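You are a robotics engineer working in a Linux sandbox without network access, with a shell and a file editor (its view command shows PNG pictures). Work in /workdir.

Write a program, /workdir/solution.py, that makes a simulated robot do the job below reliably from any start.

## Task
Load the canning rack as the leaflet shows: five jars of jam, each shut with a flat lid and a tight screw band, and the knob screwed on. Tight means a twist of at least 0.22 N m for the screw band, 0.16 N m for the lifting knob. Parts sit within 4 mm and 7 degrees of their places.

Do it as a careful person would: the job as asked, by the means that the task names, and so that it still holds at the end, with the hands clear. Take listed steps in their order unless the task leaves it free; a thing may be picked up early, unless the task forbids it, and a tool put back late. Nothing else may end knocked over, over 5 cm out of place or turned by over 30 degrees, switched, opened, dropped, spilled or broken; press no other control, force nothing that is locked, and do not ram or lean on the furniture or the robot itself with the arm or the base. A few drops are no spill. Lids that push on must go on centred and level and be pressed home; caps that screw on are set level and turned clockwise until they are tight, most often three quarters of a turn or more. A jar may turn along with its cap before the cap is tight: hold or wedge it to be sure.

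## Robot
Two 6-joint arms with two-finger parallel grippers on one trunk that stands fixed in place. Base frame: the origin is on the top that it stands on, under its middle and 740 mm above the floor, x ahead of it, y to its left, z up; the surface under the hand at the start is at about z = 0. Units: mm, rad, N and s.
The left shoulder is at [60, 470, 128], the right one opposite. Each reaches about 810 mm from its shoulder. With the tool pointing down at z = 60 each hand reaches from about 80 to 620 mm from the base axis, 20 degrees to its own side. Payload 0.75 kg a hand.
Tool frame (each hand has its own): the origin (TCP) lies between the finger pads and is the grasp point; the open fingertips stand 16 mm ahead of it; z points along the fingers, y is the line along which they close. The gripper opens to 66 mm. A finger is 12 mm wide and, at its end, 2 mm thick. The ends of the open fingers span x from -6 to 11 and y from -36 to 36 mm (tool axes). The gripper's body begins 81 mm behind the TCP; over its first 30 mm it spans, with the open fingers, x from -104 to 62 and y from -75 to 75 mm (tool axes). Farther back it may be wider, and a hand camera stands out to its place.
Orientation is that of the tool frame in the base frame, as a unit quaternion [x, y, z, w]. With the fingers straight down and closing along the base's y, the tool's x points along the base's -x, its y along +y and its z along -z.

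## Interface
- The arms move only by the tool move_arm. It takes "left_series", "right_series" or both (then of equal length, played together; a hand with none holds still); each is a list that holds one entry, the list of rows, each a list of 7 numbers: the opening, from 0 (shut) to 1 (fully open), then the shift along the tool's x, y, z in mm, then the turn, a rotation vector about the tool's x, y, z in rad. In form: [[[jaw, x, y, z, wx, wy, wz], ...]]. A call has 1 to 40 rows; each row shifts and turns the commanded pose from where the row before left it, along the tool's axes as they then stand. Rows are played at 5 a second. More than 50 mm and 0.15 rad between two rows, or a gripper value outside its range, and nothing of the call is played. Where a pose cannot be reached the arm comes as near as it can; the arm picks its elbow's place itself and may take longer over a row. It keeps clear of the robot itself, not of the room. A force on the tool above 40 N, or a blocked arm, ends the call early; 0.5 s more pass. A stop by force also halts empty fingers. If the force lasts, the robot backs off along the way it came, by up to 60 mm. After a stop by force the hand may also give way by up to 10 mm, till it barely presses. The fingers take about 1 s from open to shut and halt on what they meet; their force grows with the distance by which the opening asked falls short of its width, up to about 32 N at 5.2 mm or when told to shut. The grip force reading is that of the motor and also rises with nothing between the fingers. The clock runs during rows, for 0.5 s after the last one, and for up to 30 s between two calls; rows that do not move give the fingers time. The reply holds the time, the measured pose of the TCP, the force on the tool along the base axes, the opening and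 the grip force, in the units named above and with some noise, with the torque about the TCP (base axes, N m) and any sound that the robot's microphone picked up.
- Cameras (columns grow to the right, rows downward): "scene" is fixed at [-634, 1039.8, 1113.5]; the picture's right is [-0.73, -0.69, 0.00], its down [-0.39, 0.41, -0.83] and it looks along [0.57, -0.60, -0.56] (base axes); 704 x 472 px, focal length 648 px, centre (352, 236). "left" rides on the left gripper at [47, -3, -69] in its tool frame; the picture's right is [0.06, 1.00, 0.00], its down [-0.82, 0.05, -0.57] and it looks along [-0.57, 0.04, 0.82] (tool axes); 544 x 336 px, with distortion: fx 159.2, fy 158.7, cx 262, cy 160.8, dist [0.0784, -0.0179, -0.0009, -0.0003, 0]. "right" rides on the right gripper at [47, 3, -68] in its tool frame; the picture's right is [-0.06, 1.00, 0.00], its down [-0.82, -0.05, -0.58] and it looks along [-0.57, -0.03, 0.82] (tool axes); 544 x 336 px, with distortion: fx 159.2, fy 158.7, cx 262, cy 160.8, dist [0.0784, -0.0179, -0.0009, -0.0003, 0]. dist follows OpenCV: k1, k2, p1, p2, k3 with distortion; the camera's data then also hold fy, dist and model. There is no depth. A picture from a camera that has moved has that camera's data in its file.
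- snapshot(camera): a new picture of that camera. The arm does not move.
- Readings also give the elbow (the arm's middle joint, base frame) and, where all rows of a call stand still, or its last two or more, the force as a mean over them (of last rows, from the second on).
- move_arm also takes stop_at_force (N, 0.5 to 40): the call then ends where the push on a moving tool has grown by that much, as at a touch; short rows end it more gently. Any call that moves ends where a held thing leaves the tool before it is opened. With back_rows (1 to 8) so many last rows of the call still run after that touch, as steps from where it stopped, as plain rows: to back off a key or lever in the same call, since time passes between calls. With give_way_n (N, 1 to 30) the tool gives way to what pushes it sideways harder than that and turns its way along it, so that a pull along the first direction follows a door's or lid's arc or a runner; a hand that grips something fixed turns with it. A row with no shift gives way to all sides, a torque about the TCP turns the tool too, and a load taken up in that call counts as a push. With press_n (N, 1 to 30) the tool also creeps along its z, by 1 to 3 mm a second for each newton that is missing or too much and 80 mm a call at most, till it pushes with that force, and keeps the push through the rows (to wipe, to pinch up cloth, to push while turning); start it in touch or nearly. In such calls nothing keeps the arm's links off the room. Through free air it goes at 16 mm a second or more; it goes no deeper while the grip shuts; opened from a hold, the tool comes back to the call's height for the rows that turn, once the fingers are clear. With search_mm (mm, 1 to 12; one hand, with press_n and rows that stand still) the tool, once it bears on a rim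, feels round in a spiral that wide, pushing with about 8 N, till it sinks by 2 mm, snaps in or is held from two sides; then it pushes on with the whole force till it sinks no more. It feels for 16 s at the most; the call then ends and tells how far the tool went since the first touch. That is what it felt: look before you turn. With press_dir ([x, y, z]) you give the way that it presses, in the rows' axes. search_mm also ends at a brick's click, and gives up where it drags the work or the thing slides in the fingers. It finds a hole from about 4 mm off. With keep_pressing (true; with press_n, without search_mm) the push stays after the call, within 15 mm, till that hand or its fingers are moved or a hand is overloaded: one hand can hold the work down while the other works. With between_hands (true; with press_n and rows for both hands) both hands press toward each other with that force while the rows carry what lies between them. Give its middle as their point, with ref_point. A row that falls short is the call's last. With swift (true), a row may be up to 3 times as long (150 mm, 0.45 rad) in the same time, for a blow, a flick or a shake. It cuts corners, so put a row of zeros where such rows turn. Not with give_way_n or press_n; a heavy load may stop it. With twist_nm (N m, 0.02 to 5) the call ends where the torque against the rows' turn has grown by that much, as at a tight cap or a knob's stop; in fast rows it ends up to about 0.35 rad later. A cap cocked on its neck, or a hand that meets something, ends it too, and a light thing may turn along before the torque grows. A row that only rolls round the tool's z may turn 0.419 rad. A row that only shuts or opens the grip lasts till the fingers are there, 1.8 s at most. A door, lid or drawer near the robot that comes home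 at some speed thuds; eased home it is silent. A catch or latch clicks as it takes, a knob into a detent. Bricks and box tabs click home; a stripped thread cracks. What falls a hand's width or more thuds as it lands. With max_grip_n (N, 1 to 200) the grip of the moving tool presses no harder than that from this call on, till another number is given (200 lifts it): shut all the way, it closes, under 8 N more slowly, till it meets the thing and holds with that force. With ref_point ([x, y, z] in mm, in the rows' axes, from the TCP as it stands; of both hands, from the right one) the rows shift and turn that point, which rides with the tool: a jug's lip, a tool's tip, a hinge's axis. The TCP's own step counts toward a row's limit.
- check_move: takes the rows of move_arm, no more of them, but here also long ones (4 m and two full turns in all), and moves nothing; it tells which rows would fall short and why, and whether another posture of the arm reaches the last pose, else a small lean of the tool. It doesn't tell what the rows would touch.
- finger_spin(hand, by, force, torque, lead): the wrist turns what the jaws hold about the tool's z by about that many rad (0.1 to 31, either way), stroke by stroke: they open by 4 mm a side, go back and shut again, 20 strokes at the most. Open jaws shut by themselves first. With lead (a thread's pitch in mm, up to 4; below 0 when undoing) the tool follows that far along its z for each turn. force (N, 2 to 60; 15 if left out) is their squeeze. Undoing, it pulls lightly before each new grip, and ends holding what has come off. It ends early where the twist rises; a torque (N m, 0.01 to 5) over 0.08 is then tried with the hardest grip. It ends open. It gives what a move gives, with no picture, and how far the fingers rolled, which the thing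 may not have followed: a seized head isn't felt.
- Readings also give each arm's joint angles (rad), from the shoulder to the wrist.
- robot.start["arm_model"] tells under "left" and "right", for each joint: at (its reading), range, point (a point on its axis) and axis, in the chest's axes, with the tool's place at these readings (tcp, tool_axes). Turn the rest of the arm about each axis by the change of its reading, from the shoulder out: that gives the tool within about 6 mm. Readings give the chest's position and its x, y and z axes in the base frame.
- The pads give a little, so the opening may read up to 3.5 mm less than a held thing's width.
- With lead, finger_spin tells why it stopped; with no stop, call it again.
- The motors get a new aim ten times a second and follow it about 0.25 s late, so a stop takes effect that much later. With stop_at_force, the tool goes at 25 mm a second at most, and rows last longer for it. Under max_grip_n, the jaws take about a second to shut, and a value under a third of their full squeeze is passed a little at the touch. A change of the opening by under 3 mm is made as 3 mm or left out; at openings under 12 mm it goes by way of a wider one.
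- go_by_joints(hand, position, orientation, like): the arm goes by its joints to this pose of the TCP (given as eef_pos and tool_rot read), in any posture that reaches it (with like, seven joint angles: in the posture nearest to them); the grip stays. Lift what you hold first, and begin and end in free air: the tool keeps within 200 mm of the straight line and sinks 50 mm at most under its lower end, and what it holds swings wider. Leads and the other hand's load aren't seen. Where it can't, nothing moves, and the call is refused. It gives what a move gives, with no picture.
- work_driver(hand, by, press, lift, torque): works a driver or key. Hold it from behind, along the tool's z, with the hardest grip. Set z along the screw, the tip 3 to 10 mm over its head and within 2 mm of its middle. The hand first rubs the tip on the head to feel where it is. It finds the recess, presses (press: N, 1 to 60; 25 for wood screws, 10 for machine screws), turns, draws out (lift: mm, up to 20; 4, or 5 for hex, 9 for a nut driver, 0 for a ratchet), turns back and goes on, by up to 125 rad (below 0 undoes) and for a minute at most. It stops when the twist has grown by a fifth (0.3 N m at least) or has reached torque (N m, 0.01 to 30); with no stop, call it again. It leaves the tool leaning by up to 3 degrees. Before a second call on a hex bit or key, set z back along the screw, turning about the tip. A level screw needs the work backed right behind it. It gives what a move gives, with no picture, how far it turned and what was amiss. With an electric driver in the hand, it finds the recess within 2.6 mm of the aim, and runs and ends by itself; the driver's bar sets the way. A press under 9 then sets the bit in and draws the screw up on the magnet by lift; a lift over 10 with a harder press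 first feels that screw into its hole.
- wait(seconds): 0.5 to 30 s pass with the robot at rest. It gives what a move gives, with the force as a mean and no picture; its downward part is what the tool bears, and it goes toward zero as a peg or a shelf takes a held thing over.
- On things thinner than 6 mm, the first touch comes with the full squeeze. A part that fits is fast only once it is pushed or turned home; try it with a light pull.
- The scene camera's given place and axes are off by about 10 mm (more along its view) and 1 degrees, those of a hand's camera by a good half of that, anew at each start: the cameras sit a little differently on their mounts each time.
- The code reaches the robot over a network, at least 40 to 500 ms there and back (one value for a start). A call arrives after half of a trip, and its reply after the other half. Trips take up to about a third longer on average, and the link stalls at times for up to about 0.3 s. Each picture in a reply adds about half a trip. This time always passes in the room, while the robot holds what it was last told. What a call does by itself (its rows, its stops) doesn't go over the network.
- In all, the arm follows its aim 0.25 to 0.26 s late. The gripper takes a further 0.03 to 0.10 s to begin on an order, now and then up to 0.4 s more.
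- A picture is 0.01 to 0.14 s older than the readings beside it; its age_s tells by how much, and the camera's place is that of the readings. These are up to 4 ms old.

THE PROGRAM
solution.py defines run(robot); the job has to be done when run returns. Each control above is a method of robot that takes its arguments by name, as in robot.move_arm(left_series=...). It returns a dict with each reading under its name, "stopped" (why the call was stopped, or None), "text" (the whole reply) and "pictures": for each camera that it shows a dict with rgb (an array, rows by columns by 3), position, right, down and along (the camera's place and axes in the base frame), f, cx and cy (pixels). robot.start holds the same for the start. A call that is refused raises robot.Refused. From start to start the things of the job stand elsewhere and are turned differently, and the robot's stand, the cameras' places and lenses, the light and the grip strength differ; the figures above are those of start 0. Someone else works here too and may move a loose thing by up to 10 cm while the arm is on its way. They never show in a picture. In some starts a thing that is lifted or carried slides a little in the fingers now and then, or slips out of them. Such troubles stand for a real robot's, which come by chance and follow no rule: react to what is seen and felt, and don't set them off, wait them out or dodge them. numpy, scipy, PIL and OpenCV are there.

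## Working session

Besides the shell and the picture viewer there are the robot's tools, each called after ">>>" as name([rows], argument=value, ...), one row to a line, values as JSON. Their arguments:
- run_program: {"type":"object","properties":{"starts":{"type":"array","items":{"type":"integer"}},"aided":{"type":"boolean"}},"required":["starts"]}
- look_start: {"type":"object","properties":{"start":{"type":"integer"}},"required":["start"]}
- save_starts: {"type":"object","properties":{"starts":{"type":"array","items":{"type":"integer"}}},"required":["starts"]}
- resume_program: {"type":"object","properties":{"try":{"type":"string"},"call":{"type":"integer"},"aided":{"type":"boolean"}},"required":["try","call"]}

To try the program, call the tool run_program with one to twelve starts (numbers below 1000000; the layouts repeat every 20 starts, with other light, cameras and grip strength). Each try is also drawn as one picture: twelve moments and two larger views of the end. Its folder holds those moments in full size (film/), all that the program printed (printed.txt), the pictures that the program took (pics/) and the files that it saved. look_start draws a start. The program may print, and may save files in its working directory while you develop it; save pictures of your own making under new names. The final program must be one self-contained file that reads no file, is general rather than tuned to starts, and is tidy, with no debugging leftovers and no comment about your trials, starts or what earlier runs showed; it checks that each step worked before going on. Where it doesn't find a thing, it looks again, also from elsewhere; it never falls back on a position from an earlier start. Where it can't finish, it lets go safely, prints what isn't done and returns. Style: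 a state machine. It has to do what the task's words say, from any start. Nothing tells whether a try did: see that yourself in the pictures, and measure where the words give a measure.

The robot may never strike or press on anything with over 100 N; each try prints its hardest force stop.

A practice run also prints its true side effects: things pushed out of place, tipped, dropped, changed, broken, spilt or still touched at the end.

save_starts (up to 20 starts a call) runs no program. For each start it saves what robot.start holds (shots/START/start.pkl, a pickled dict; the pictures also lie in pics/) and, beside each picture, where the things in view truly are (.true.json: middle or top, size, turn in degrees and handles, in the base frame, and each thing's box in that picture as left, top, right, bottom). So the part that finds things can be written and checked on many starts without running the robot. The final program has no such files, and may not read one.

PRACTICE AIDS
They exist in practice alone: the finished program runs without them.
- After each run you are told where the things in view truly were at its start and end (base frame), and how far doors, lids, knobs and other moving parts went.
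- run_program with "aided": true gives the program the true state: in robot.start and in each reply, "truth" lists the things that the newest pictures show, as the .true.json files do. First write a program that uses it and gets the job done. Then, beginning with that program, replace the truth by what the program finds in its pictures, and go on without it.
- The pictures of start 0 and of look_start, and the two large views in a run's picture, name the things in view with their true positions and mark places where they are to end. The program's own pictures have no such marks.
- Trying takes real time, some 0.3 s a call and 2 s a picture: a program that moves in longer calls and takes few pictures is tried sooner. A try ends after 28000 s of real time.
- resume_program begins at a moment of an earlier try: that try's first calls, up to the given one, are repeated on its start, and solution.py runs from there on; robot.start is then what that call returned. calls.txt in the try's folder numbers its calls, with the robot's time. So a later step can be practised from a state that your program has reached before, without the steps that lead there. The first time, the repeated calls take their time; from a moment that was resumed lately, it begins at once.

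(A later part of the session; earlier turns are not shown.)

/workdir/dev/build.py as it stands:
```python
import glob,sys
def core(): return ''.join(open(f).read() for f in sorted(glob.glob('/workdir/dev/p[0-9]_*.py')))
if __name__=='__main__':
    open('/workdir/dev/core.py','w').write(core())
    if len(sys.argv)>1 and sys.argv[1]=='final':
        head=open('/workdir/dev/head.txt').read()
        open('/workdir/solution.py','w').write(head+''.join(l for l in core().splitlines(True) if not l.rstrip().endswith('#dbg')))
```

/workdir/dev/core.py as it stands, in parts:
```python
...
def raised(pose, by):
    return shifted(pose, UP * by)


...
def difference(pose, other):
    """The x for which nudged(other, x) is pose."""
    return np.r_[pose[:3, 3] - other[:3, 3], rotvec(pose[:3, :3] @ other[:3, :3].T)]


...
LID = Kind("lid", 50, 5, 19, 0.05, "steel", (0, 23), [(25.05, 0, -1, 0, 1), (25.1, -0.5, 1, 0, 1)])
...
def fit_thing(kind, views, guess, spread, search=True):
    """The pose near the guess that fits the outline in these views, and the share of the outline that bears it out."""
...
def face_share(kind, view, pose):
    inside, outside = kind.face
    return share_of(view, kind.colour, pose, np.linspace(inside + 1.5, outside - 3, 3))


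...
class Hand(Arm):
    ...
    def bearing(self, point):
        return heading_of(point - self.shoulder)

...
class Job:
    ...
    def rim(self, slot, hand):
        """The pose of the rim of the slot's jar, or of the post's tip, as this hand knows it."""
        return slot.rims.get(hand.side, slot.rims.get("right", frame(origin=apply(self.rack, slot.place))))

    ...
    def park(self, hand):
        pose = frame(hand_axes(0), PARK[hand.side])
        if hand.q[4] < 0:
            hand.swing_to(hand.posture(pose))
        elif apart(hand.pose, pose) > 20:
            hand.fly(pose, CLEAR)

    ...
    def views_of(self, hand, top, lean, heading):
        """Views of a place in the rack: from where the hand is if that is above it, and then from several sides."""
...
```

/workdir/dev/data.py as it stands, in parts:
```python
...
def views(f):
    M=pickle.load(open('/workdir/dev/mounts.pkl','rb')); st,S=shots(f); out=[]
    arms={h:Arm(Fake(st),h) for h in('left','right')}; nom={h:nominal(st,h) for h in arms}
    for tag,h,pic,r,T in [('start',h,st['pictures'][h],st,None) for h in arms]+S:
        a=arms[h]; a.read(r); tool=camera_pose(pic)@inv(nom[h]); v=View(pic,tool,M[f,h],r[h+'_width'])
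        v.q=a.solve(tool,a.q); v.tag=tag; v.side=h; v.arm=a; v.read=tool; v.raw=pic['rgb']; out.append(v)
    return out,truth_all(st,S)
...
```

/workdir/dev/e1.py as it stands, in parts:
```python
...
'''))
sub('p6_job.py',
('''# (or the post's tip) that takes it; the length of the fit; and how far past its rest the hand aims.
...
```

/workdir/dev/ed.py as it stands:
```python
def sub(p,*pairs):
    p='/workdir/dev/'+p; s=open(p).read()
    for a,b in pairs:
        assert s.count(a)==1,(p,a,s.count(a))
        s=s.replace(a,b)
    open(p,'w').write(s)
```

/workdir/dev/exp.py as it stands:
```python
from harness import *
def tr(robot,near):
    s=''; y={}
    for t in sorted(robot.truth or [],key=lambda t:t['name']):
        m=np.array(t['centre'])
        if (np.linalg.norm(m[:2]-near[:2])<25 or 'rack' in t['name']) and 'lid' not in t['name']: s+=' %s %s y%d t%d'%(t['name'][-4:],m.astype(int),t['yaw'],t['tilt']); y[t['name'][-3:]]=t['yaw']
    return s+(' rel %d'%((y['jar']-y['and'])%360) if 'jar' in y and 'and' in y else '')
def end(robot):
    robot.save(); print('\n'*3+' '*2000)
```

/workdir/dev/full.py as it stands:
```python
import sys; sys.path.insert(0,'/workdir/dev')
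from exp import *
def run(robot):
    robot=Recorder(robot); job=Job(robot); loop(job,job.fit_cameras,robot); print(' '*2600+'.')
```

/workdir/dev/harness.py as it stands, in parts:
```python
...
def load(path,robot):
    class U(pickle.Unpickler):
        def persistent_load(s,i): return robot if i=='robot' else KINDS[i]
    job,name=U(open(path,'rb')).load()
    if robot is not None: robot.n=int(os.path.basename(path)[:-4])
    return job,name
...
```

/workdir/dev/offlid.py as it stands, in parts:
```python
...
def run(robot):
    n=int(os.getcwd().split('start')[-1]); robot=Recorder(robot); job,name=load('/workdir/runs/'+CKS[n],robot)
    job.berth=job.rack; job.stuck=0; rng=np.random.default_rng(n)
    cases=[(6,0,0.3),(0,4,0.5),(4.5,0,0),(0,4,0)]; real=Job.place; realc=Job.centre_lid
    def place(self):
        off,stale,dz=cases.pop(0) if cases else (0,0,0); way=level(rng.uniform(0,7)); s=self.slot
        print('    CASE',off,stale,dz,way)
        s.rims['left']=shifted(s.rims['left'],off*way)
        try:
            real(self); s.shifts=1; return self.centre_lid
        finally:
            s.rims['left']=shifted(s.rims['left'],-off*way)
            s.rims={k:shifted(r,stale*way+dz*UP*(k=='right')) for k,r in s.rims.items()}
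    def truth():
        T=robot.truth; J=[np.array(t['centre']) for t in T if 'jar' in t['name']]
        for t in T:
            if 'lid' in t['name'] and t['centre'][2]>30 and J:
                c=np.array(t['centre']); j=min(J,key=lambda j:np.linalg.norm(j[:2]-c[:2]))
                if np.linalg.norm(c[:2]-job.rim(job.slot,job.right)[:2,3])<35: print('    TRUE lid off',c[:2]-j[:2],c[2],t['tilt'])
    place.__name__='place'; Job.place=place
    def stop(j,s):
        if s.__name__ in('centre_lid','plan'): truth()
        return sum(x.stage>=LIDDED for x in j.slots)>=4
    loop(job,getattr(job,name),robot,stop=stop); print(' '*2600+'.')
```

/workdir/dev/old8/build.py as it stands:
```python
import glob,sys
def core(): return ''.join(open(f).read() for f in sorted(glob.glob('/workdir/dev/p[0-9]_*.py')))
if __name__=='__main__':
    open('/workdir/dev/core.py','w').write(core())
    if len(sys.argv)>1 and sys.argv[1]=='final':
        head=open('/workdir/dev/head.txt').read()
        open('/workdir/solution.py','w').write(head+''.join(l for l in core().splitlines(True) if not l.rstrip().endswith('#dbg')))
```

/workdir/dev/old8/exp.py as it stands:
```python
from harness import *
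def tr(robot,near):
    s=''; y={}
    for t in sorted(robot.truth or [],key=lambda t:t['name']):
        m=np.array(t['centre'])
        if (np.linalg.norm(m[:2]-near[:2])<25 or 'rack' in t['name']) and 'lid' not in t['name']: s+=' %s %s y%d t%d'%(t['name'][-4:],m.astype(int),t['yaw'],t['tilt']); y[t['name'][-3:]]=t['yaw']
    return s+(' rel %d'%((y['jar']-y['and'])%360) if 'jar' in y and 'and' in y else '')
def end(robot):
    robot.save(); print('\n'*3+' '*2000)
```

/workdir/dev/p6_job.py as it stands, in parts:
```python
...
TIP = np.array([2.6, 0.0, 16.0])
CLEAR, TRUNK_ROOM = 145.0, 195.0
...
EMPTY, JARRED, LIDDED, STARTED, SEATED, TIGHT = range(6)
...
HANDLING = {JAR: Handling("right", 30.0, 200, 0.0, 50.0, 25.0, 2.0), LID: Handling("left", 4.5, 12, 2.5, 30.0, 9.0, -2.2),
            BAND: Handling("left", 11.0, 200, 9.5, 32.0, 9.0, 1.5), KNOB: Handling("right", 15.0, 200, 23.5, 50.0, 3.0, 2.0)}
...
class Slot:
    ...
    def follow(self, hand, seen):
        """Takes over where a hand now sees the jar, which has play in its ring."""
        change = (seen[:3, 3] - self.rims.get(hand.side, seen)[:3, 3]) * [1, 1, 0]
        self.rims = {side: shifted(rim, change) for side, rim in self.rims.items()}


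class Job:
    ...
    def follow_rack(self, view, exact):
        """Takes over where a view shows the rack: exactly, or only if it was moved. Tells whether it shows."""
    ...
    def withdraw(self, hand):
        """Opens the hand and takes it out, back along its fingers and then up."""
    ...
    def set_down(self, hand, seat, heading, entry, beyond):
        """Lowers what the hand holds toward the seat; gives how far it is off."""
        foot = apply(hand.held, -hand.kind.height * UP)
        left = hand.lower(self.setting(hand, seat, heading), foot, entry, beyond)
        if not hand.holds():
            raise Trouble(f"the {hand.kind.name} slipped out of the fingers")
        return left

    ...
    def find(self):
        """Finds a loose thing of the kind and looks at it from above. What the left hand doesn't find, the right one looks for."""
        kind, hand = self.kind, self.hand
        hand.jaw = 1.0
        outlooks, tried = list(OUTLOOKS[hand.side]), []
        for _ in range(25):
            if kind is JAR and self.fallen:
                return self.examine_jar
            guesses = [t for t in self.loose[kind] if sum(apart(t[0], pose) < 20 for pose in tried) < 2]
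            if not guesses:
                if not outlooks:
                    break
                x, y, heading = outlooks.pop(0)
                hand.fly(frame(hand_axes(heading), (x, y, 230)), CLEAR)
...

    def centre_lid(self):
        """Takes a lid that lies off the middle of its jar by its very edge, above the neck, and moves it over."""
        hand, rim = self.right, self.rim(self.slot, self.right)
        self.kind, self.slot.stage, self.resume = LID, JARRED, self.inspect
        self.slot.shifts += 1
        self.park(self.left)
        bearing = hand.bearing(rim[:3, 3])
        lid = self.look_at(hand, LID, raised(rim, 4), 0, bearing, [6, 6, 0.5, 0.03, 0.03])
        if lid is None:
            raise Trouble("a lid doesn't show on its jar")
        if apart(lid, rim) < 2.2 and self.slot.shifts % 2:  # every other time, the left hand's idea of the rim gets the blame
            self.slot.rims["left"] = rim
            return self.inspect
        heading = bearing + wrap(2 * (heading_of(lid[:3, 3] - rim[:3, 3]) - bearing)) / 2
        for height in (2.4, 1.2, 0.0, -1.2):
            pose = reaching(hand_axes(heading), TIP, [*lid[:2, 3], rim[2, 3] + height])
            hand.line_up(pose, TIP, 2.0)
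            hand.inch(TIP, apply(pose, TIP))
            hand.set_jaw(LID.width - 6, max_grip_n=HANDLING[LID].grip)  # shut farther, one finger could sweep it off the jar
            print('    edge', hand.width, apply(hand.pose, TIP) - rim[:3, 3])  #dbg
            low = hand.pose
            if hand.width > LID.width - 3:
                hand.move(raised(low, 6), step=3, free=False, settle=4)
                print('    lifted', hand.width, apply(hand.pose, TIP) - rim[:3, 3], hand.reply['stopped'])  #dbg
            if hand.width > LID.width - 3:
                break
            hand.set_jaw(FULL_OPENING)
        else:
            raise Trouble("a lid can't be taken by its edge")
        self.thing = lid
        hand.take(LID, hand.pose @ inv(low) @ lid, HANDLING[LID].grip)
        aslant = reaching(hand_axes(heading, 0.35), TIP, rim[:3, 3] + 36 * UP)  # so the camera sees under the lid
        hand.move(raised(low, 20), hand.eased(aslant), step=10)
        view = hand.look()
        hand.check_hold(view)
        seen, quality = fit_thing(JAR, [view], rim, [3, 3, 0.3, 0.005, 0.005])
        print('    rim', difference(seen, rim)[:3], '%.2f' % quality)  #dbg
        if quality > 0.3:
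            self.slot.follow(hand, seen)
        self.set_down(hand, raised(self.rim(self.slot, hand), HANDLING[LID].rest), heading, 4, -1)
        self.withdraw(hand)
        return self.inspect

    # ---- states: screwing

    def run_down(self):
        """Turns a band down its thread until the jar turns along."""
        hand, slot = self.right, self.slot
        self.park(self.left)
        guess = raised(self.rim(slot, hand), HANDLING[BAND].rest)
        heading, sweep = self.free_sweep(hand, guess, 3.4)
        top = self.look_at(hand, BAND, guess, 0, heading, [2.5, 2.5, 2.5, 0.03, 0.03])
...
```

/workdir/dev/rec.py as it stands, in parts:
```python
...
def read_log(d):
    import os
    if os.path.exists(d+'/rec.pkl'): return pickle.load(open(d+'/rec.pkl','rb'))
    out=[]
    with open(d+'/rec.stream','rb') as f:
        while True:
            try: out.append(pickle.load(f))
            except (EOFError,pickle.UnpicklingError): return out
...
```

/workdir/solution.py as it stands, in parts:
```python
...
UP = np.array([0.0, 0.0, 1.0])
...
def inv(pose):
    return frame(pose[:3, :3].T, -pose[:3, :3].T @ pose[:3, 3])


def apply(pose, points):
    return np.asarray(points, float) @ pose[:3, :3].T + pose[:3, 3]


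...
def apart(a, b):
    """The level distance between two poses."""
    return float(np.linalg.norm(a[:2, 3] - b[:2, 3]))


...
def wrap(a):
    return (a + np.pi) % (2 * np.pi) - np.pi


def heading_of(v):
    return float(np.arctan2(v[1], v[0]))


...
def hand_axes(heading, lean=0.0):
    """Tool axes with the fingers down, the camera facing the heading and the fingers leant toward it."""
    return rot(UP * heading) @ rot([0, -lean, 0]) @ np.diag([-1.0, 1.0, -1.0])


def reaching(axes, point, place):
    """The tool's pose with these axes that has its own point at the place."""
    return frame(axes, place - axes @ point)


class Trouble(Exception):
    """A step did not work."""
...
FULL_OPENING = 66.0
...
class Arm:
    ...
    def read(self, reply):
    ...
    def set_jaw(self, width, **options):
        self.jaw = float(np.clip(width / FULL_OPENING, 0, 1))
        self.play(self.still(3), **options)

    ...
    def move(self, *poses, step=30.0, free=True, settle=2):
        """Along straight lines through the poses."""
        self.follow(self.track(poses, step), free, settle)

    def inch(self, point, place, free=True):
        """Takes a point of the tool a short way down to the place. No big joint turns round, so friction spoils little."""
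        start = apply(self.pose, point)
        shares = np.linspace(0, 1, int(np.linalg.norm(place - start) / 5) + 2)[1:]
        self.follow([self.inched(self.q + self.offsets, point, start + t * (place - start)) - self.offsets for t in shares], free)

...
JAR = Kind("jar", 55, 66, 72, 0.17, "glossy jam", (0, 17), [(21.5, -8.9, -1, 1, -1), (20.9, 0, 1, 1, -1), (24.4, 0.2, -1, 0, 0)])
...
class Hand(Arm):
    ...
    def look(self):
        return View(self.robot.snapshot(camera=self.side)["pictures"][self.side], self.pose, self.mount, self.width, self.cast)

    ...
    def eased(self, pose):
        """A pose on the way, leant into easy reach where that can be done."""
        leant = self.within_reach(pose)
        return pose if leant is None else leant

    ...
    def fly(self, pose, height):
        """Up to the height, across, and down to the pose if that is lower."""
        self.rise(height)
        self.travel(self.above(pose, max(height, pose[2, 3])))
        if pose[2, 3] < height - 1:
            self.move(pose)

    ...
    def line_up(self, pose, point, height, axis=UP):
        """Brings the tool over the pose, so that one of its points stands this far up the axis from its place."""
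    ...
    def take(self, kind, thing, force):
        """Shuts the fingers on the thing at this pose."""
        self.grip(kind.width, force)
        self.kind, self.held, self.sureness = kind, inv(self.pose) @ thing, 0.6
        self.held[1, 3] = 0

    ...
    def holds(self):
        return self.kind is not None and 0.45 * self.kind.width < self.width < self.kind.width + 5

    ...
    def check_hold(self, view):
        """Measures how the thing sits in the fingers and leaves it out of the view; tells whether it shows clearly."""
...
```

```bash
cd /workdir; cp dev/final_065.py solution.py; grep -E 'CASE|TRUE|edge|lifted|rim |look|placed|badly|^[a-z_]+:|centre_lid|NOTE|Error|end' runs/070_start287/printed.txt | cut -c1-150
```

```text
    CASE 6 0 0.3 [ 0.95 -0.32  0.  ]
[242] centre_lid lid 4 t=458
    TRUE lid off [ 8. -4.] 74.0 10
    look lid [ 210.3 -116.7   77. ] [ 8.28 -2.81  0.69 -0.01 -0.08] 0.67 1.00
    edge 48.7 [ 7.55 -2.8   1.72]
    lifted 48.7 [ 7.09 -2.76  7.74] None
    rim [-0.32 -0.23  0.05] 0.69
    placed [ 199.1 -110.    76.7] [-2.35  3.17  1.67 -0.03 -0.03] 0.61 1.00 jam 0.000
    TRUE lid off [0. 0.] 72.0 0
    CASE 0 4 0.5 [ 0.28 -0.96  0.  ]
[294] centre_lid lid 0 t=557
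    TRUE lid off [ 0. -1.] 72.0 0
    look lid [271.7 -72.3  76.4] [-2.01  1.72 -0.12  0.05 -0.02] 0.70 1.00
    edge 48.7 [-1.3   1.43  0.17]
    lifted 48.7 [-1.26  0.65  7.77] None
    rim [-1.82  3.57 -0.02] 0.71
    placed [271.7 -68.3  76. ] [-0.62  2.19  1.14 -0.03 -0.01] 0.70 1.00 jam 0.000
    TRUE lid off [1. 0.] 72.0 0
    CASE 4.5 0 0 [1.   0.04 0.  ]
    NOTE 331 stopped in row 10 (left hand): the held thing left the tool; the commanded pose is now the measured one
place: the left arm stopped on its way: stopped in row 10 (left hand): the held thing left the tool; the commanded pose is now the measured one
    CASE 0 4 0 [ 0.27 -0.96  0.  ]
[362] centre_lid lid 3 t=695
    TRUE lid off [0. 1.] 72.0 0
    look lid [138.6 -60.4  77.2] [-0.82  2.64  1.2   0.11 -0.04] 0.68 1.00
    edge 48.7 [-2.81  1.04  1.74]
    lifted 48.7 [-2.84  0.37  6.14] None
    rim [0.4  5.04 0.36] 0.96
    placed [138.8 -54.7  75. ] [-2.61  2.03 -0.4   0.    0.  ] 0.38 1.00 jam 0.000
    TRUE lid off [1. 0.] 72.0 0
pick: the lid isn't where it was seen
    CASE 0 0 0 [ 0.73 -0.68  0.  ]
[428] centre_lid lid 1 t=812
    TRUE lid off [-1.  0.] 72.0 0
    look lid [253.4   7.2  76.4] [-1.61 -1.55  0.42  0.08 -0.04] 0.82 1.00
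    edge 48.7 [-0.31 -1.38  0.9 ]
    lifted 48.7 [-1.07 -2.77  4.02] None
    rim [ 0.17 -0.37  0.03] 0.73
    placed [254.5  10.1  76.7] [-0.97  1.88  1.18 -0.02  0.01] 0.76 1.00 jam 0.000
    TRUE lid off [0. 1.] 72.0 0
[454] end [2, 2, 1, 2, 2] 0
```

```bash
cd /workdir; cat runs/057_*/printed.txt | grep -A5 'sight_rims' | grep 'look jar' | sed 's/.*\] *\[//; s/\].*//' | awk '{printf "%.1f\n", sqrt($1*$1+$2*$2)}' | sort -n | awk '{a[NR]=$1} END{print NR, a[int(NR*.5)], a[int(NR*.9)], a[NR]}'; cat > /tmp/look3.py <<'E'
import sys; sys.path.insert(0,'/workdir/dev')
from exp import *
from rec import read_log
class Replay:
    class Refused(Exception): pass
    def __init__(s,log): s.log=log; s.start=log[0][2]; s.n=0; s.by={k['n']:r for _,k,r in log[1:]}; s.nm={k['n']:n for n,k,r in log[1:]}
    def __getattr__(s,name):
        def g(**k):
            s.n+=1; assert s.nm[s.n]==name; return s.by[s.n]
        return g
d='runs/069_start287'; log=read_log(d)
for ck,k in ((241,3),(258,2),(381,2)):
    rb=Replay(log); job,name=load('%s/ck/%03d.pkl'%(d,ck),rb); h=job.right; rim=job.rim(job.slot,h); job.park(job.left); views=[]
    for v in job.views_of(h,raised(rim,4),0,h.bearing(rim[:3,3])):
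        views.append(v)
        if len(views)==k: break
    lid,q=fit_thing(LID,views,raised(rim,4),[6,6,0.5,0.03,0.03]); print(ck,difference(lid,rim),q,face_share(LID,views[-1],lid))
E
python3 /tmp/look3.py
```

```text
61 0.7 1.2 2.7
241 [-0.22 -2.29  5.23  0.01 -0.09 -0.  ] 0.5223880597014925 0.9994684855143229
258 [ 4.59 -1.44  5.8   0.02 -0.01  0.  ] 0.44029850746268656 1.0
381 [ 2.84 -1.31  4.45  0.06 -0.04  0.  ] 0.4888888888888889 0.9997095885100188
```

```bash
cd /workdir/dev; python3 - <<'E'
from ed import sub
s=open('p6_job.py').read()
a=s.index('    def centre_lid(self):'); b=s.index('    # ---- states: screwing')
new='''    def centre_lid(self):
        """Lifts a lid that seems to lie off the middle of its jar, measures the rim under it and sets it on again."""
        hand, slot, rim = self.right, self.slot, self.rim(self.slot, self.right)
        self.kind, slot.stage, self.resume = LID, JARRED, self.inspect
        slot.shifts += 1
        self.park(self.left)
        bearing, lids = hand.bearing(rim[:3, 3]), []
        for view in self.views_of(hand, raised(rim, 4), 0, bearing):
            lid, quality = fit_thing(LID, [view], raised(rim, 4), [6, 6, 0.5, 0.03, 0.03])
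            print('    look lid', difference(lid, rim)[:5], '%.2f %.2f' % (quality, face_share(LID, view, lid)))  #dbg
            if quality > 0.4 and face_share(LID, view, lid) > 0.6:
                lids.append(lid)
            else:
                self.follow_rack(view, False)
        if not lids or apart(self.rim(slot, hand), rim) > 1:
            raise Trouble("a lid doesn't show on its jar")
        self.thing = max(lids, key=lambda lid: apart(lid, rim))  # the rim beside it draws a fit toward the middle
        heading = bearing + wrap(2 * (heading_of(self.thing[:3, 3] - rim[:3, 3]) - bearing)) / 2
        self.take_by_edge(self.thing, rim, heading)
        aslant = reaching(hand_axes(heading, 0.35), TIP, rim[:3, 3] + 36 * UP)  # so the camera sees under the lid
        hand.move(raised(hand.pose, 14), hand.eased(aslant), step=10)
        view = hand.look()
        hand.check_hold(view)
        seen, quality = fit_thing(JAR, [view], rim, [3, 3, 0.3, 0.005, 0.005])
        print('    rim', difference(seen, rim)[:3], '%.2f' % quality)  #dbg
        if quality > 0.3:
            slot.follow(hand, seen)
        if slot.shifts > 1:  # now the left hand's idea of the rim gets the blame
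            slot.rims["left"] = self.rim(slot, hand)
        self.set_down(hand, raised(self.rim(slot, hand), HANDLING[LID].rest), heading, 4, -1)
        self.withdraw(hand)
        return self.inspect

    def take_by_edge(self, lid, rim, heading):
        """Lifts a lid just off its jar by its very edge, above the neck; the fingers go deeper until it holds."""
        hand = self.right
        hand.jaw = 1.0
        hand.fly(reaching(hand_axes(heading), TIP, lid[:3, 3] + 28 * UP), hand.pose[2, 3])
        for height in (2.4, 1.2, 0.0, -1.2):
            pose = reaching(hand_axes(heading), TIP, [*lid[:2, 3], rim[2, 3] + height])
            hand.line_up(pose, TIP, 2.0)
            hand.inch(TIP, apply(pose, TIP))
            hand.set_jaw(LID.width - 6, max_grip_n=HANDLING[LID].grip)  # shut farther, one finger could sweep it off the jar
            print('    edge', hand.width, apply(hand.pose, TIP) - rim[:3, 3])  #dbg
            held = inv(hand.pose) @ lid
            if hand.width > LID.width - 3:
                hand.move(raised(hand.pose, 6), step=3, free=False, settle=4)
                print('    lifted', hand.width, apply(hand.pose, TIP) - rim[:3, 3], hand.reply['stopped'])  #dbg
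            if hand.width > LID.width - 3:
                return hand.take(LID, hand.pose @ held, HANDLING[LID].grip)
            hand.set_jaw(FULL_OPENING)
        raise Trouble("a lid can't be taken by its edge")

'''
new=new.replace('''        hand.jaw = 1.0
        hand.fly(reaching(hand_axes(heading), TIP, lid[:3, 3] + 28 * UP), hand.pose[2, 3])
''','''        hand.fly(reaching(hand_axes(heading), TIP, lid[:3, 3] + 28 * UP), CLEAR)
''')
open('p6_job.py','w').write(s[:a]+new+s[b:])
sub('offlid.py',("s.shifts=1; ",""),("(6,0,0.3),(0,4,0.5),(4.5,0,0),(0,4,0)","(7,0,0.8),(4.5,0,0),(0,4,0)"),(">=4)",">=3)"))
E
python3 build.py; cd ..; cp dev/offlid.py solution.py
```

```text
Traceback (most recent call last):
  File "<stdin>", line 63, in <module>
  File "/workdir/dev/ed.py", line 4, in sub
    assert s.count(a)==1,(p,a,s.count(a))
           ^^^^^^^^^^^^^
AssertionError: ('/workdir/dev/offlid.py', '>=4)', 0)
```

>>> resume_program(try="057_start285", call=201, aided=true)

```text
start 285: the program ran to its end; ended at 747 s after 268 calls; force stops 0; side effects: none; picture: runs/071_start285/film.png
truly, at the start (base frame, mm): canning rack middle [366.0, -64.0, 50.0], turned -92.0 degrees; canning jar middle [255.0, -227.0, 41.0], turned 40.0 degrees; flat lid middle [291.0, 107.0, 19.0], turned 90.0 degrees; canning jar middle [365.0, -247.0, 41.0], turned 93.0 degrees; flat lid middle [375.0, 107.0, 19.0], turned 90.0 degrees; canning jar middle [477.0, -254.0, 41.0], turned 134.0 degrees; flat lid middle [459.0, 107.0, 19.0], turned 90.0 degrees; canning jar middle [229.0, -376.0, 37.0], turned -144.0 degrees; flat lid middle [291.0, 189.0, 19.0], turned 90.0 degrees; canning jar middle [357.0, -361.0, 41.0], turned -107.0 degrees; flat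 lid middle [375.0, 189.0, 19.0], turned 90.0 degrees; screw band middle [275.0, 284.0, 16.0], turned -150.0 degrees; screw band middle [375.0, 271.0, 16.0], turned 90.0 degrees; screw band middle [473.0, 205.0, 16.0], turned 57.0 degrees; screw band middle [513.0, 314.0, 13.0], turned 52.0 degrees; screw band middle [380.0, 384.0, 16.0], turned -97.0 degrees
truly, at the end (base frame, mm): canning rack middle [210.0, -38.0, 50.0], turned -114.0 degrees; canning jar middle [257.0, 15.0, 39.0], turned 55.0 degrees; flat lid middle [291.0, 107.0, 19.0], turned 90.0 degrees; canning jar middle [175.0, 20.0, 39.0], turned 180.0 degrees; flat lid middle [256.0, 15.0, 72.0], turned 72.0 degrees; canning jar middle [142.0, -53.0, 39.0], turned 142.0 degrees; flat lid middle [142.0, -52.0, 72.0], turned -27.0 degrees; canning jar middle [272.0, -65.0, 39.0], turned 167.0 degrees; flat lid middle [204.0, -105.0, 72.0], turned 30.0 degrees; canning jar middle [204.0, -106.0, 39.0], turned -47.0 degrees; flat lid middle [272.0, -66.0, 72.0], turned 64.0 degrees; screw band middle [275.0, 284.0, 16.0], turned -150.0 degrees; screw band middle [375.0, 271.0, 16.0], turned 90.0 degrees; screw band middle [473.0, 205.0, 16.0], turned 57.0 degrees; screw band middle [513.0, 314.0, 13.0], turned 52.0 degrees; screw band middle [380.0, 384.0, 16.0], turned -97.0 degrees
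                                                                                                                                                                                                                                                                                                                                                                                                                                                                                                                                                                                                                                                                                                                                                                                                                                                                                                                                                                                                                                                                                                                                                                                                                                                                                                                                                                                                                                                                                                                                                                                                                                                                                                                                                                                                                                                                                                                                                                                                                                                                                                                                                                                                                                                                                                                                                                                                                                                                                                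                                                                                                  .
```

```bash
cd /workdir; cp dev/final_065.py solution.py; grep -E 'CASE|TRUE|edge|lifted|rim |look|placed|badly|^[a-z_]+:|centre_lid|NOTE|Error|end' runs/071_start285/printed.txt | cut -c1-150
```

```text
    CASE 6 0 0.3 [0.96 0.29 0.  ]
[224] centre_lid lid 4 t=352
    TRUE lid off [7. 1.] 74.0 7
    look lid [ 6.23  2.16  4.62  0.01 -0.06] 0.64 1.00
    look lid [ 6.17  2.6   4.17  0.   -0.01] 0.40 1.00
    look lid [ 6.21  2.42  4.6   0.03 -0.06] 0.64 1.00
    edge 48.7 [6.81 2.24 1.62]
    lifted 48.7 [7.3  3.19 8.78] None
    rim [-1.49  1.37  0.15] 0.78
    placed [ 200.7 -100.6   76.3] [-1.09  3.53  1.54 -0.03 -0.02] 0.62 1.00 jam 0.000
    TRUE lid off [0. 1.] 72.0 0
    CASE 0 4 0.5 [-0.12  0.99  0.  ]
[289] centre_lid lid 0 t=456
    TRUE lid off [1. 0.] 72.0 0
    look lid [-0.96 -4.3   3.48  0.06 -0.  ] 0.64 1.00
    look lid [ 0.6  -4.2   4.06 -0.    0.05] 0.59 1.00
    look lid [-1.07 -4.15  3.34  0.03 -0.03] 0.78 1.00
    edge 43.8 [-1.04 -3.63  1.05]
    edge 44.1 [-1.21 -1.42  1.42]
    edge 49.0 [-1.3  -2.7  -1.18]
    lifted 49.0 [-1.75 -3.66  6.72] None
    rim [-0.61 -3.94 -0.1 ] 0.82
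    placed [270.  -62.2  75.5] [-0.85  1.83  0.48 -0.02 -0.  ] 0.78 1.00 jam 0.000
    TRUE lid off [ 0. -1.] 72.0 0
    CASE 4.5 0 0 [0.9  0.43 0.  ]
[362] centre_lid lid 3 t=571
    TRUE lid off [4. 1.] 74.0 4
    look lid [ 0.57 -1.76  4.27  0.06 -0.04] 0.55 1.00
    look lid [ 1.03 -1.01  3.59  0.03 -0.04] 0.76 1.00
    look lid [-0.58 -1.32  4.69  0.04 -0.06] 0.59 1.00
    edge 45.5 [ 3.89 -1.7   2.49]
    edge 48.7 [ 0.07 -1.51  0.16]
    lifted 48.7 [-0.29 -0.33  8.72] None
    rim [-0.56 -0.51  0.08] 0.89
    placed [140.5 -48.5  75.6] [ 0.31  3.24  1.14 -0.03 -0.  ] 0.51 0.99 jam 0.000
    TRUE lid off [0. 1.] 72.0 0
    CASE 0 4 0 [0.95 0.31 0.  ]
[423] centre_lid lid 1 t=671
    TRUE lid off [ 0. -1.] 72.0 0
    look lid [-3.89 -2.53  3.06  0.    0.02] 0.79 1.00
    look lid [-3.55 -2.03  2.96 -0.    0.05] 0.88 1.00
    look lid [-4.25 -2.4   3.95 -0.    0.02] 0.72 1.00
    edge 43.8 [-4.36 -3.71  2.02]
    edge 48.7 [-2.81 -2.31  0.73]
    NOTE 448 stopped in row 4 (right hand): the held thing left the tool; the commanded pose is now the measured one
    lifted 45.8 [-3.16 -3.11  6.37] stopped in row 4 (right hand): the held thing left the tool; the commanded pose is now the measured one
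    edge 48.7 [-3.61 -2.13 -0.84]
    lifted 48.7 [-1.83 -0.66  9.23] None
    rim [-4.82 -1.89 -0.18] 0.91
    placed [254.4  20.2  76.8] [-0.99  3.93  2.32 -0.03 -0.01] 0.47 1.00 jam 0.000
    TRUE lid off [-1.  0.] 72.0 0
[469] end [2, 2, 1, 2, 2] 0
```

```bash
cd /workdir; python3 dev/build.py final; python3 /tmp/unused.py; python3 dev/dry.py 0 20 | tail -2; cp solution.py dev/final_072.py; cp dev/full.py solution.py; df -h /workdir | tail -1
```

```text
unused def run
max line 154
20 of 20 28 s
/dev/vda        252G   10G   72G  13% /
```

>>> run_program(starts=[332,333,334,335,336,337,338,339,340,341,342,343])

```text
start 332: the program ran to its end; ended at 1549 s after 786 calls; force stops 0; side effects: none; picture: runs/072_start332/film.png
truly, at the start (base frame, mm): canning rack middle [330.0, -71.0, 50.0], turned -101.0 degrees; canning jar middle [230.0, -257.0, 41.0], turned 86.0 degrees; flat lid middle [248.0, 113.0, 19.0], turned 88.0 degrees; canning jar middle [316.0, -264.0, 41.0], turned 86.0 degrees; flat lid middle [332.0, 111.0, 19.0], turned 88.0 degrees; canning jar middle [402.0, -270.0, 41.0], turned 86.0 degrees; flat lid middle [416.0, 108.0, 19.0], turned 88.0 degrees; canning jar middle [187.0, -367.0, 41.0], turned -28.0 degrees; flat lid middle [251.0, 195.0, 19.0], turned 88.0 degrees; canning jar middle [300.0, -388.0, 41.0], turned -146.0 degrees; flat lid middle [335.0, 193.0, 19.0], turned 88.0 degrees; screw band middle [253.0, 277.0, 16.0], turned 88.0 degrees; screw band middle [337.0, 275.0, 16.0], turned 88.0 degrees; screw band middle [433.0, 226.0, 16.0], turned 74.0 degrees; screw band middle [256.0, 359.0, 16.0], turned 88.0 degrees; screw band middle [455.0, 355.0, 16.0], turned -144.0 degrees
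truly, at the end (base frame, mm): canning rack middle [198.0, -51.0, 50.0], turned -120.0 degrees; canning jar middle [250.0, -2.0, 39.0], turned -15.0 degrees; flat lid middle [129.0, -57.0, 72.0], turned -67.0 degrees; canning jar middle [170.0, 14.0, 39.0], turned 51.0 degrees; flat lid middle [249.0, -2.0, 72.0], turned -37.0 degrees; canning jar middle [260.0, -84.0, 39.0], turned 9.0 degrees; flat lid middle [170.0, 14.0, 72.0], turned -62.0 degrees; canning jar middle [129.0, -57.0, 39.0], turned -159.0 degrees; flat lid middle [185.0, -117.0, 72.0], turned -48.0 degrees; canning jar middle [185.0, -117.0, 39.0], turned 131.0 degrees; flat lid middle [259.0, -84.0, 72.0], turned -68.0 degrees; screw band middle [185.0, -117.0, 69.0], turned -82.0 degrees; screw band middle [260.0, -84.0, 69.0], turned 175.0 degrees; screw band middle [129.0, -57.0, 69.0], turned 168.0 degrees; screw band middle [250.0, -2.0, 69.0], turned -172.0 degrees; screw band middle [170.0, 14.0, 69.0], turned -54.0 degrees
                                                                                                                                                                                                                                                                                                                                                                                                                                                                                                                                                                                                                                                                                                                                                                                                                                                                                                                                                                                                                                                                                                                                                                                                                                                                                                                                                                                                                                   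                                                                                                                                                                                                                                                                                                                                                                                                                                                                                                                                                                                                                                                                                                                                                                                                                                                                                                                                                                                                                                                                                                                                                               .

start 333: the program ran to its end; ended at 1639 s after 798 calls; force stops 0; side effects: none; picture: runs/072_start333/film.png
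truly, at the start (base frame, mm): canning rack middle [383.0, -65.0, 50.0], turned -93.0 degrees; canning jar middle [292.0, -276.0, 41.0], turned -146.0 degrees; flat lid middle [295.0, 103.0, 19.0], turned 95.0 degrees; canning jar middle [393.0, -266.0, 41.0], turned 81.0 degrees; flat lid middle [378.0, 110.0, 19.0], turned 95.0 degrees; canning jar middle [478.0, -279.0, 41.0], turned 81.0 degrees; flat lid middle [462.0, 116.0, 19.0], turned 95.0 degrees; canning jar middle [243.0, -384.0, 38.0], turned 46.0 degrees; flat lid middle [288.0, 184.0, 19.0], turned 95.0 degrees; canning jar middle [380.0, -351.0, 41.0], turned 81.0 degrees; flat lid middle [372.0, 191.0, 19.0], turned 95.0 degrees; screw band middle [474.0, 197.0, 16.0], turned -50.0 degrees; screw band middle [310.0, 272.0, 16.0], turned 168.0 degrees; screw band middle [473.0, 297.0, 16.0], turned -120.0 degrees; screw band middle [282.0, 377.0, 16.0], turned -171.0 degrees; screw band middle [435.0, 404.0, 14.0], turned 140.0 degrees
truly, at the end (base frame, mm): canning rack middle [204.0, -33.0, 50.0], turned -116.0 degrees; canning jar middle [253.0, 18.0, 39.0], turned 113.0 degrees; flat lid middle [267.0, -62.0, 72.0], turned -37.0 degrees; canning jar middle [172.0, 29.0, 39.0], turned -94.0 degrees; canning jar middle [195.0, -102.0, 39.0], turned 2.0 degrees; flat lid middle [173.0, 29.0, 72.0], turned -46.0 degrees; canning jar middle [267.0, -62.0, 39.0], turned 18.0 degrees; flat lid middle [195.0, -102.0, 72.0], turned -47.0 degrees; canning jar middle [138.0, -44.0, 39.0], turned -10.0 degrees; flat lid middle [253.0, 18.0, 72.0], turned -48.0 degrees; screw band middle [138.0, -44.0, 69.0], turned 38.0 degrees; screw band middle [195.0, -102.0, 69.0], turned -75.0 degrees; screw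 band middle [267.0, -62.0, 69.0], turned -38.0 degrees; screw band middle [253.0, 18.0, 69.0], turned -57.0 degrees; screw band middle [172.0, 29.0, 69.0], turned -149.0 degrees; jar board middle [387.0, -308.0, 4.0], turned -99.0 degrees
                                                                                                                                                                                                                                                                                                                                                                                                                                                                                                                                                                                                                                                                                                                                                                                                                                                                                                                                                                                                                                                                                                                                                                                                                                                                                                                                                                                                                                                                                                                                                                                                                                                                                                                                                                                                                                                                                                                                                                                                                                                                                                                                                                                                                                                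                                                                                                                                                                                                                                                                                                                                                  .

start 334: the program ran to its end; ended at 1445 s after 822 calls; force stops 0; side effects: none; picture: runs/072_start334/film.png
truly, at the start (base frame, mm): canning rack middle [261.0, -72.0, 50.0], turned -97.0 degrees; canning jar middle [116.0, -250.0, 37.0], turned 138.0 degrees; flat lid middle [200.0, 102.0, 19.0], turned 89.0 degrees; canning jar middle [262.0, -251.0, 41.0], turned 90.0 degrees; flat lid middle [284.0, 100.0, 19.0], turned 89.0 degrees; canning jar middle [348.0, -251.0, 41.0], turned 90.0 degrees; flat lid middle [368.0, 98.0, 19.0], turned 89.0 degrees; canning jar middle [177.0, -338.0, 41.0], turned 90.0 degrees; flat lid middle [202.0, 184.0, 19.0], turned 89.0 degrees; canning jar middle [263.0, -337.0, 41.0], turned 90.0 degrees; flat lid middle [286.0, 182.0, 19.0], turned 89.0 degrees; screw band middle [205.0, 255.0, 16.0], turned -85.0 degrees; screw band middle [288.0, 264.0, 16.0], turned 89.0 degrees; screw band middle [395.0, 278.0, 16.0], turned 82.0 degrees; screw band middle [206.0, 348.0, 16.0], turned 89.0 degrees; screw band middle [362.0, 386.0, 14.0], turned -45.0 degrees
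truly, at the end (base frame, mm): canning rack middle [199.0, -49.0, 50.0], turned -115.0 degrees; canning jar middle [164.0, 10.0, 39.0], turned 65.0 degrees; flat lid middle [191.0, -118.0, 72.0], turned -29.0 degrees; canning jar middle [245.0, 0.0, 39.0], turned -20.0 degrees; flat lid middle [262.0, -79.0, 72.0], turned -42.0 degrees; canning jar middle [262.0, -80.0, 39.0], turned 2.0 degrees; flat lid middle [245.0, 0.0, 72.0], turned -50.0 degrees; canning jar middle [132.0, -62.0, 39.0], turned -23.0 degrees; flat lid middle [164.0, 10.0, 72.0], turned -49.0 degrees; canning jar middle [191.0, -118.0, 39.0], turned -15.0 degrees; flat lid middle [132.0, -62.0, 72.0], turned -58.0 degrees; screw band middle [191.0, -118.0, 69.0], turned 27.0 degrees; screw band middle [262.0, -80.0, 69.0], turned -159.0 degrees; screw band middle [132.0, -62.0, 69.0], turned -153.0 degrees; screw band middle [245.0, 0.0, 69.0], turned -166.0 degrees; screw band middle [164.0, 10.0, 69.0], turned 59.0 degrees
                                                                                                                                                                                                                                                                                                                                                                                                                                                                                                                                                                                                                                                                                                                                                                                                                                                                                                                                                                                                                                                                                                                                                                                                                                                                                                                                                                                                                                       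                                                                                                                                                                                                                                                                                                                                                                                                                                                                                                                                                                                                                                                                                                                                                                                                                                                                                                                                                                                                                                                                                                                                                           .

start 335: the program ran to its end; ended at 1342 s after 798 calls; force stops 0; side effects: none; picture: runs/072_start335/film.png
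truly, at the start (base frame, mm): canning rack middle [325.0, -15.0, 50.0], turned -90.0 degrees; canning jar middle [249.0, -170.0, 41.0], turned -53.0 degrees; flat lid middle [243.0, 151.0, 19.0], turned 87.0 degrees; canning jar middle [363.0, -215.0, 41.0], turned 17.0 degrees; flat lid middle [326.0, 147.0, 19.0], turned 87.0 degrees; canning jar middle [344.0, -336.0, 39.0], turned -101.0 degrees; flat lid middle [410.0, 143.0, 19.0], turned 87.0 degrees; canning jar middle [235.0, -346.0, 37.0], turned 22.0 degrees; flat lid middle [247.0, 233.0, 19.0], turned 87.0 degrees; canning jar middle [446.0, -345.0, 37.0], turned 109.0 degrees; flat lid middle [330.0, 229.0, 19.0], turned 87.0 degrees; screw band middle [250.0, 315.0, 16.0], turned 87.0 degrees; screw band middle [334.0, 311.0, 16.0], turned 87.0 degrees; screw band middle [419.0, 340.0, 16.0], turned 133.0 degrees; screw band middle [254.0, 397.0, 16.0], turned 87.0 degrees; screw band middle [338.0, 393.0, 16.0], turned 87.0 degrees
truly, at the end (base frame, mm): canning rack middle [203.0, -45.0, 50.0], turned -133.0 degrees; canning jar middle [263.0, -12.0, 39.0], turned 170.0 degrees; flat lid middle [134.0, -36.0, 72.0], turned -87.0 degrees; canning jar middle [190.0, 23.0, 39.0], turned -56.0 degrees; flat lid middle [174.0, -107.0, 72.0], turned -107.0 degrees; canning jar middle [134.0, -36.0, 39.0], turned 141.0 degrees; flat lid middle [190.0, 23.0, 72.0], turned -92.0 degrees; canning jar middle [254.0, -92.0, 39.0], turned -55.0 degrees; flat lid middle [263.0, -12.0, 72.0], turned -87.0 degrees; canning jar middle [174.0, -107.0, 39.0], turned 24.0 degrees; flat lid middle [254.0, -92.0, 72.0], turned -95.0 degrees; screw band middle [174.0, -107.0, 69.0], turned -158.0 degrees;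 screw band middle [254.0, -92.0, 69.0], turned 174.0 degrees; screw band middle [134.0, -36.0, 69.0], turned -152.0 degrees; screw band middle [190.0, 23.0, 69.0], turned 164.0 degrees; screw band middle [263.0, -12.0, 69.0], turned 164.0 degrees
                                                                                                                                                                                                                                                                                                                                                                                                                                                                                                                                                                                                                                                                                                                                                                                                                                                                                                                                                                                                                                                                                                                                                                                                                                                                                                                                                                                                                                                                                                                                                                                                                                                                                                                                                                                                                                                                                                                                                                                                                                                                                                                                                                                                                                        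                                                                                                                                                                                                                                                                                                                                                          .

start 336: the program ran to its end; ended at 1377 s after 761 calls; force stops 0; side effects: none; picture: runs/072_start336/film.png
truly, at the start (base frame, mm): canning rack middle [226.0, -37.0, 50.0], turned 0.0 degrees; canning jar middle [444.0, -346.0, 37.0], turned -34.0 degrees; flat lid middle [233.0, 164.0, 19.0], turned 83.0 degrees; canning jar middle [315.0, -211.0, 41.0], turned 96.0 degrees; flat lid middle [316.0, 153.0, 19.0], turned 83.0 degrees; canning jar middle [400.0, -203.0, 41.0], turned 96.0 degrees; flat lid middle [399.0, 142.0, 19.0], turned 83.0 degrees; canning jar middle [237.0, -305.0, 41.0], turned 96.0 degrees; flat lid middle [243.0, 245.0, 19.0], turned 83.0 degrees; canning jar middle [354.0, -311.0, 41.0], turned 0.0 degrees; flat lid middle [327.0, 234.0, 19.0], turned 83.0 degrees; screw band middle [264.0, 343.0, 16.0], turned -59.0 degrees; screw band middle [350.0, 348.0, 16.0], turned -6.0 degrees; screw band middle [425.0, 238.0, 16.0], turned 178.0 degrees; screw band middle [345.0, 439.0, 15.0], turned 132.0 degrees; screw band middle [444.0, 376.0, 16.0], turned 173.0 degrees
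truly, at the end (base frame, mm): canning rack middle [202.0, -56.0, 50.0], turned 29.0 degrees; canning jar middle [192.0, -124.0, 39.0], turned -104.0 degrees; flat lid middle [133.0, -68.0, 72.0], turned -61.0 degrees; canning jar middle [247.0, -5.0, 39.0], turned -11.0 degrees; flat lid middle [248.0, -5.0, 72.0], turned -66.0 degrees; canning jar middle [168.0, 4.0, 39.0], turned 36.0 degrees; flat lid middle [168.0, 4.0, 72.0], turned -59.0 degrees; canning jar middle [264.0, -84.0, 39.0], turned 25.0 degrees; flat lid middle [192.0, -124.0, 72.0], turned -50.0 degrees; canning jar middle [134.0, -68.0, 39.0], turned -118.0 degrees; flat lid middle [264.0, -84.0, 72.0], turned -77.0 degrees; screw band middle [192.0, -124.0, 69.0], turned 70.0 degrees; screw band middle [134.0, -68.0, 69.0], turned 90.0 degrees; screw band middle [264.0, -84.0, 69.0], turned -84.0 degrees; screw band middle [168.0, 4.0, 69.0], turned -153.0 degrees; screw band middle [247.0, -5.0, 69.0], turned -80.0 degrees
                                                                                                                                                                                                                                                                                                                                                                                                                                                                                                                                                                                                                                                                                                                                                                                                                                                                                                                                                                                                                                                                                                                                                                                                                                                                                                                                                                                                                                        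                                                                                                                                                                                                                                                                                                                                                                                                                                                                                                                                                                                                                                                                                                                                                                                                                                                                                                                                                                                                                                                                                                                                                          .

start 337: the program ran to its end; ended at 1312 s after 791 calls; force stops 0; side effects: none; picture: runs/072_start337/film.png
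truly, at the start (base frame, mm): canning rack middle [399.0, -15.0, 50.0], turned -91.0 degrees; canning jar middle [239.0, -174.0, 41.0], turned 29.0 degrees; flat lid middle [291.0, 157.0, 19.0], turned 90.0 degrees; canning jar middle [357.0, -208.0, 41.0], turned 86.0 degrees; flat lid middle [375.0, 157.0, 19.0], turned 90.0 degrees; canning jar middle [457.0, -219.0, 41.0], turned 90.0 degrees; flat lid middle [459.0, 157.0, 19.0], turned 90.0 degrees; canning jar middle [242.0, -343.0, 38.0], turned -175.0 degrees; flat lid middle [291.0, 239.0, 19.0], turned 90.0 degrees; canning jar middle [351.0, -294.0, 41.0], turned 86.0 degrees; flat lid middle [375.0, 239.0, 19.0], turned 90.0 degrees; screw band middle [291.0, 321.0, 16.0], turned 90.0 degrees; screw band middle [375.0, 321.0, 16.0], turned 90.0 degrees; screw band middle [468.0, 231.0, 16.0], turned -20.0 degrees; screw band middle [466.0, 437.0, 16.0], turned 26.0 degrees; screw band middle [267.0, 444.0, 13.0], turned 147.0 degrees
truly, at the end (base frame, mm): canning rack middle [205.0, -37.0, 50.0], turned -115.0 degrees; canning jar middle [252.0, 13.0, 39.0], turned -101.0 degrees; flat lid middle [198.0, -105.0, 72.0], turned -47.0 degrees; canning jar middle [173.0, 24.0, 39.0], turned 2.0 degrees; flat lid middle [268.0, -66.0, 72.0], turned -60.0 degrees; canning jar middle [138.0, -48.0, 39.0], turned -39.0 degrees; flat lid middle [173.0, 24.0, 72.0], turned -58.0 degrees; canning jar middle [198.0, -105.0, 39.0], turned 60.0 degrees; flat lid middle [138.0, -47.0, 72.0], turned -80.0 degrees; canning jar middle [268.0, -66.0, 39.0], turned 12.0 degrees; flat lid middle [252.0, 13.0, 72.0], turned -67.0 degrees; screw band middle [198.0, -105.0, 69.0], turned 158.0 degrees; screw band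 middle [268.0, -66.0, 69.0], turned 135.0 degrees; screw band middle [252.0, 13.0, 69.0], turned 78.0 degrees; screw band middle [138.0, -48.0, 69.0], turned 86.0 degrees; screw band middle [173.0, 24.0, 69.0], turned -136.0 degrees
                                                                                                                                                                                                                                                                                                                                                                                                                                                                                                                                                                                                                                                                                                                                                                                                                                                                                                                                                                                                                                                                                                                                                                                                                                                                                                                                                                                                                                                                                                                                                                                                                                                                                                                                                                                                                                                                                                                                                                                                                                                                                                                                                                                                                                                      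                                                                                                                                                                                                                                                                                                                                            .

start 338: the program ran to its end; ended at 1329 s after 767 calls; force stops 0; side effects: none; picture: runs/072_start338/film.png
truly, at the start (base frame, mm): canning rack middle [325.0, -65.0, 50.0], turned -90.0 degrees; canning jar middle [211.0, -259.0, 41.0], turned -132.0 degrees; flat lid middle [253.0, 100.0, 19.0], turned 94.0 degrees; canning jar middle [299.0, -218.0, 41.0], turned 113.0 degrees; flat lid middle [337.0, 105.0, 19.0], turned 94.0 degrees; canning jar middle [439.0, -308.0, 41.0], turned -71.0 degrees; flat lid middle [420.0, 110.0, 19.0], turned 94.0 degrees; canning jar middle [230.0, -348.0, 41.0], turned 93.0 degrees; flat lid middle [248.0, 181.0, 19.0], turned 94.0 degrees; canning jar middle [335.0, -357.0, 41.0], turned -94.0 degrees; flat lid middle [332.0, 187.0, 19.0], turned 94.0 degrees; screw band middle [243.0, 263.0, 16.0], turned 94.0 degrees; screw band middle [331.0, 288.0, 16.0], turned 174.0 degrees; screw band middle [464.0, 251.0, 13.0], turned 171.0 degrees; screw band middle [238.0, 345.0, 16.0], turned 94.0 degrees; screw band middle [414.0, 367.0, 16.0], turned -95.0 degrees
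truly, at the end (base frame, mm): canning rack middle [204.0, -53.0, 50.0], turned -118.0 degrees; canning jar middle [175.0, 11.0, 39.0], turned 173.0 degrees; flat lid middle [266.0, -85.0, 72.0], turned -50.0 degrees; canning jar middle [254.0, -6.0, 39.0], turned 1.0 degrees; flat lid middle [135.0, -61.0, 72.0], turned -66.0 degrees; canning jar middle [194.0, -121.0, 39.0], turned -150.0 degrees; flat lid middle [255.0, -6.0, 72.0], turned -17.0 degrees; canning jar middle [266.0, -85.0, 39.0], turned 30.0 degrees; flat lid middle [174.0, 11.0, 72.0], turned -48.0 degrees; canning jar middle [136.0, -62.0, 39.0], turned 161.0 degrees; flat lid middle [193.0, -121.0, 72.0], turned -60.0 degrees; screw band middle [194.0, -121.0, 69.0], turned -137.0 degrees; screw band middle [266.0, -85.0, 69.0], turned -85.0 degrees; screw band middle [254.0, -6.0, 69.0], turned -60.0 degrees; screw band middle [136.0, -62.0, 69.0], turned 175.0 degrees; screw band middle [175.0, 11.0, 69.0], turned 11.0 degrees
                                                                                                                                                                                                                                                                                                                                                                                                                                                                                                                                                                                                                                                                                                                                                                                                                                                                                                                                                                                                                                                                                                                                                                                                                                                                                                                                                                                                                                    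                                                                                                                                                                                                                                                                                                                                                                                                                                                                                                                                                                                                                                                                                                                                                                                                                                                                                                                                                                                                                                                                                                                                                              .

start 339: the program ran to its end; ended at 1360 s after 829 calls; force stops 0; side effects: none; picture: runs/072_start339/film.png
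truly, at the start (base frame, mm): canning rack middle [313.0, -58.0, 50.0], turned -90.0 degrees; canning jar middle [234.0, -230.0, 41.0], turned 33.0 degrees; flat lid middle [247.0, 109.0, 19.0], turned 94.0 degrees; canning jar middle [312.0, -258.0, 41.0], turned 81.0 degrees; flat lid middle [331.0, 114.0, 19.0], turned 94.0 degrees; canning jar middle [397.0, -271.0, 41.0], turned 81.0 degrees; flat lid middle [415.0, 119.0, 19.0], turned 94.0 degrees; canning jar middle [196.0, -362.0, 41.0], turned 104.0 degrees; flat lid middle [242.0, 190.0, 19.0], turned 94.0 degrees; canning jar middle [346.0, -386.0, 41.0], turned -14.0 degrees; flat lid middle [326.0, 196.0, 19.0], turned 94.0 degrees; screw band middle [237.0, 272.0, 16.0], turned 94.0 degrees; screw band middle [320.0, 277.0, 16.0], turned 94.0 degrees; screw band middle [451.0, 234.0, 15.0], turned 57.0 degrees; screw band middle [230.0, 380.0, 16.0], turned -177.0 degrees; screw band middle [315.0, 359.0, 16.0], turned 94.0 degrees
truly, at the end (base frame, mm): canning rack middle [198.0, -59.0, 50.0], turned -123.0 degrees; canning jar middle [252.0, -15.0, 39.0], turned -53.0 degrees; flat lid middle [256.0, -95.0, 72.0], turned -49.0 degrees; canning jar middle [174.0, 4.0, 39.0], turned 46.0 degrees; flat lid middle [129.0, -62.0, 72.0], turned -78.0 degrees; canning jar middle [256.0, -95.0, 39.0], turned 0.0 degrees; flat lid middle [252.0, -16.0, 72.0], turned -65.0 degrees; canning jar middle [129.0, -62.0, 39.0], turned -30.0 degrees; flat lid middle [174.0, 4.0, 72.0], turned -47.0 degrees; canning jar middle [182.0, -124.0, 39.0], turned -88.0 degrees; flat lid middle [181.0, -124.0, 72.0], turned -58.0 degrees; screw band middle [182.0, -124.0, 69.0], turned -143.0 degrees; screw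 band middle [256.0, -95.0, 69.0], turned 157.0 degrees; screw band middle [129.0, -62.0, 69.0], turned 126.0 degrees; screw band middle [174.0, 4.0, 69.0], turned -77.0 degrees; screw band middle [252.0, -15.0, 69.0], turned -177.0 degrees
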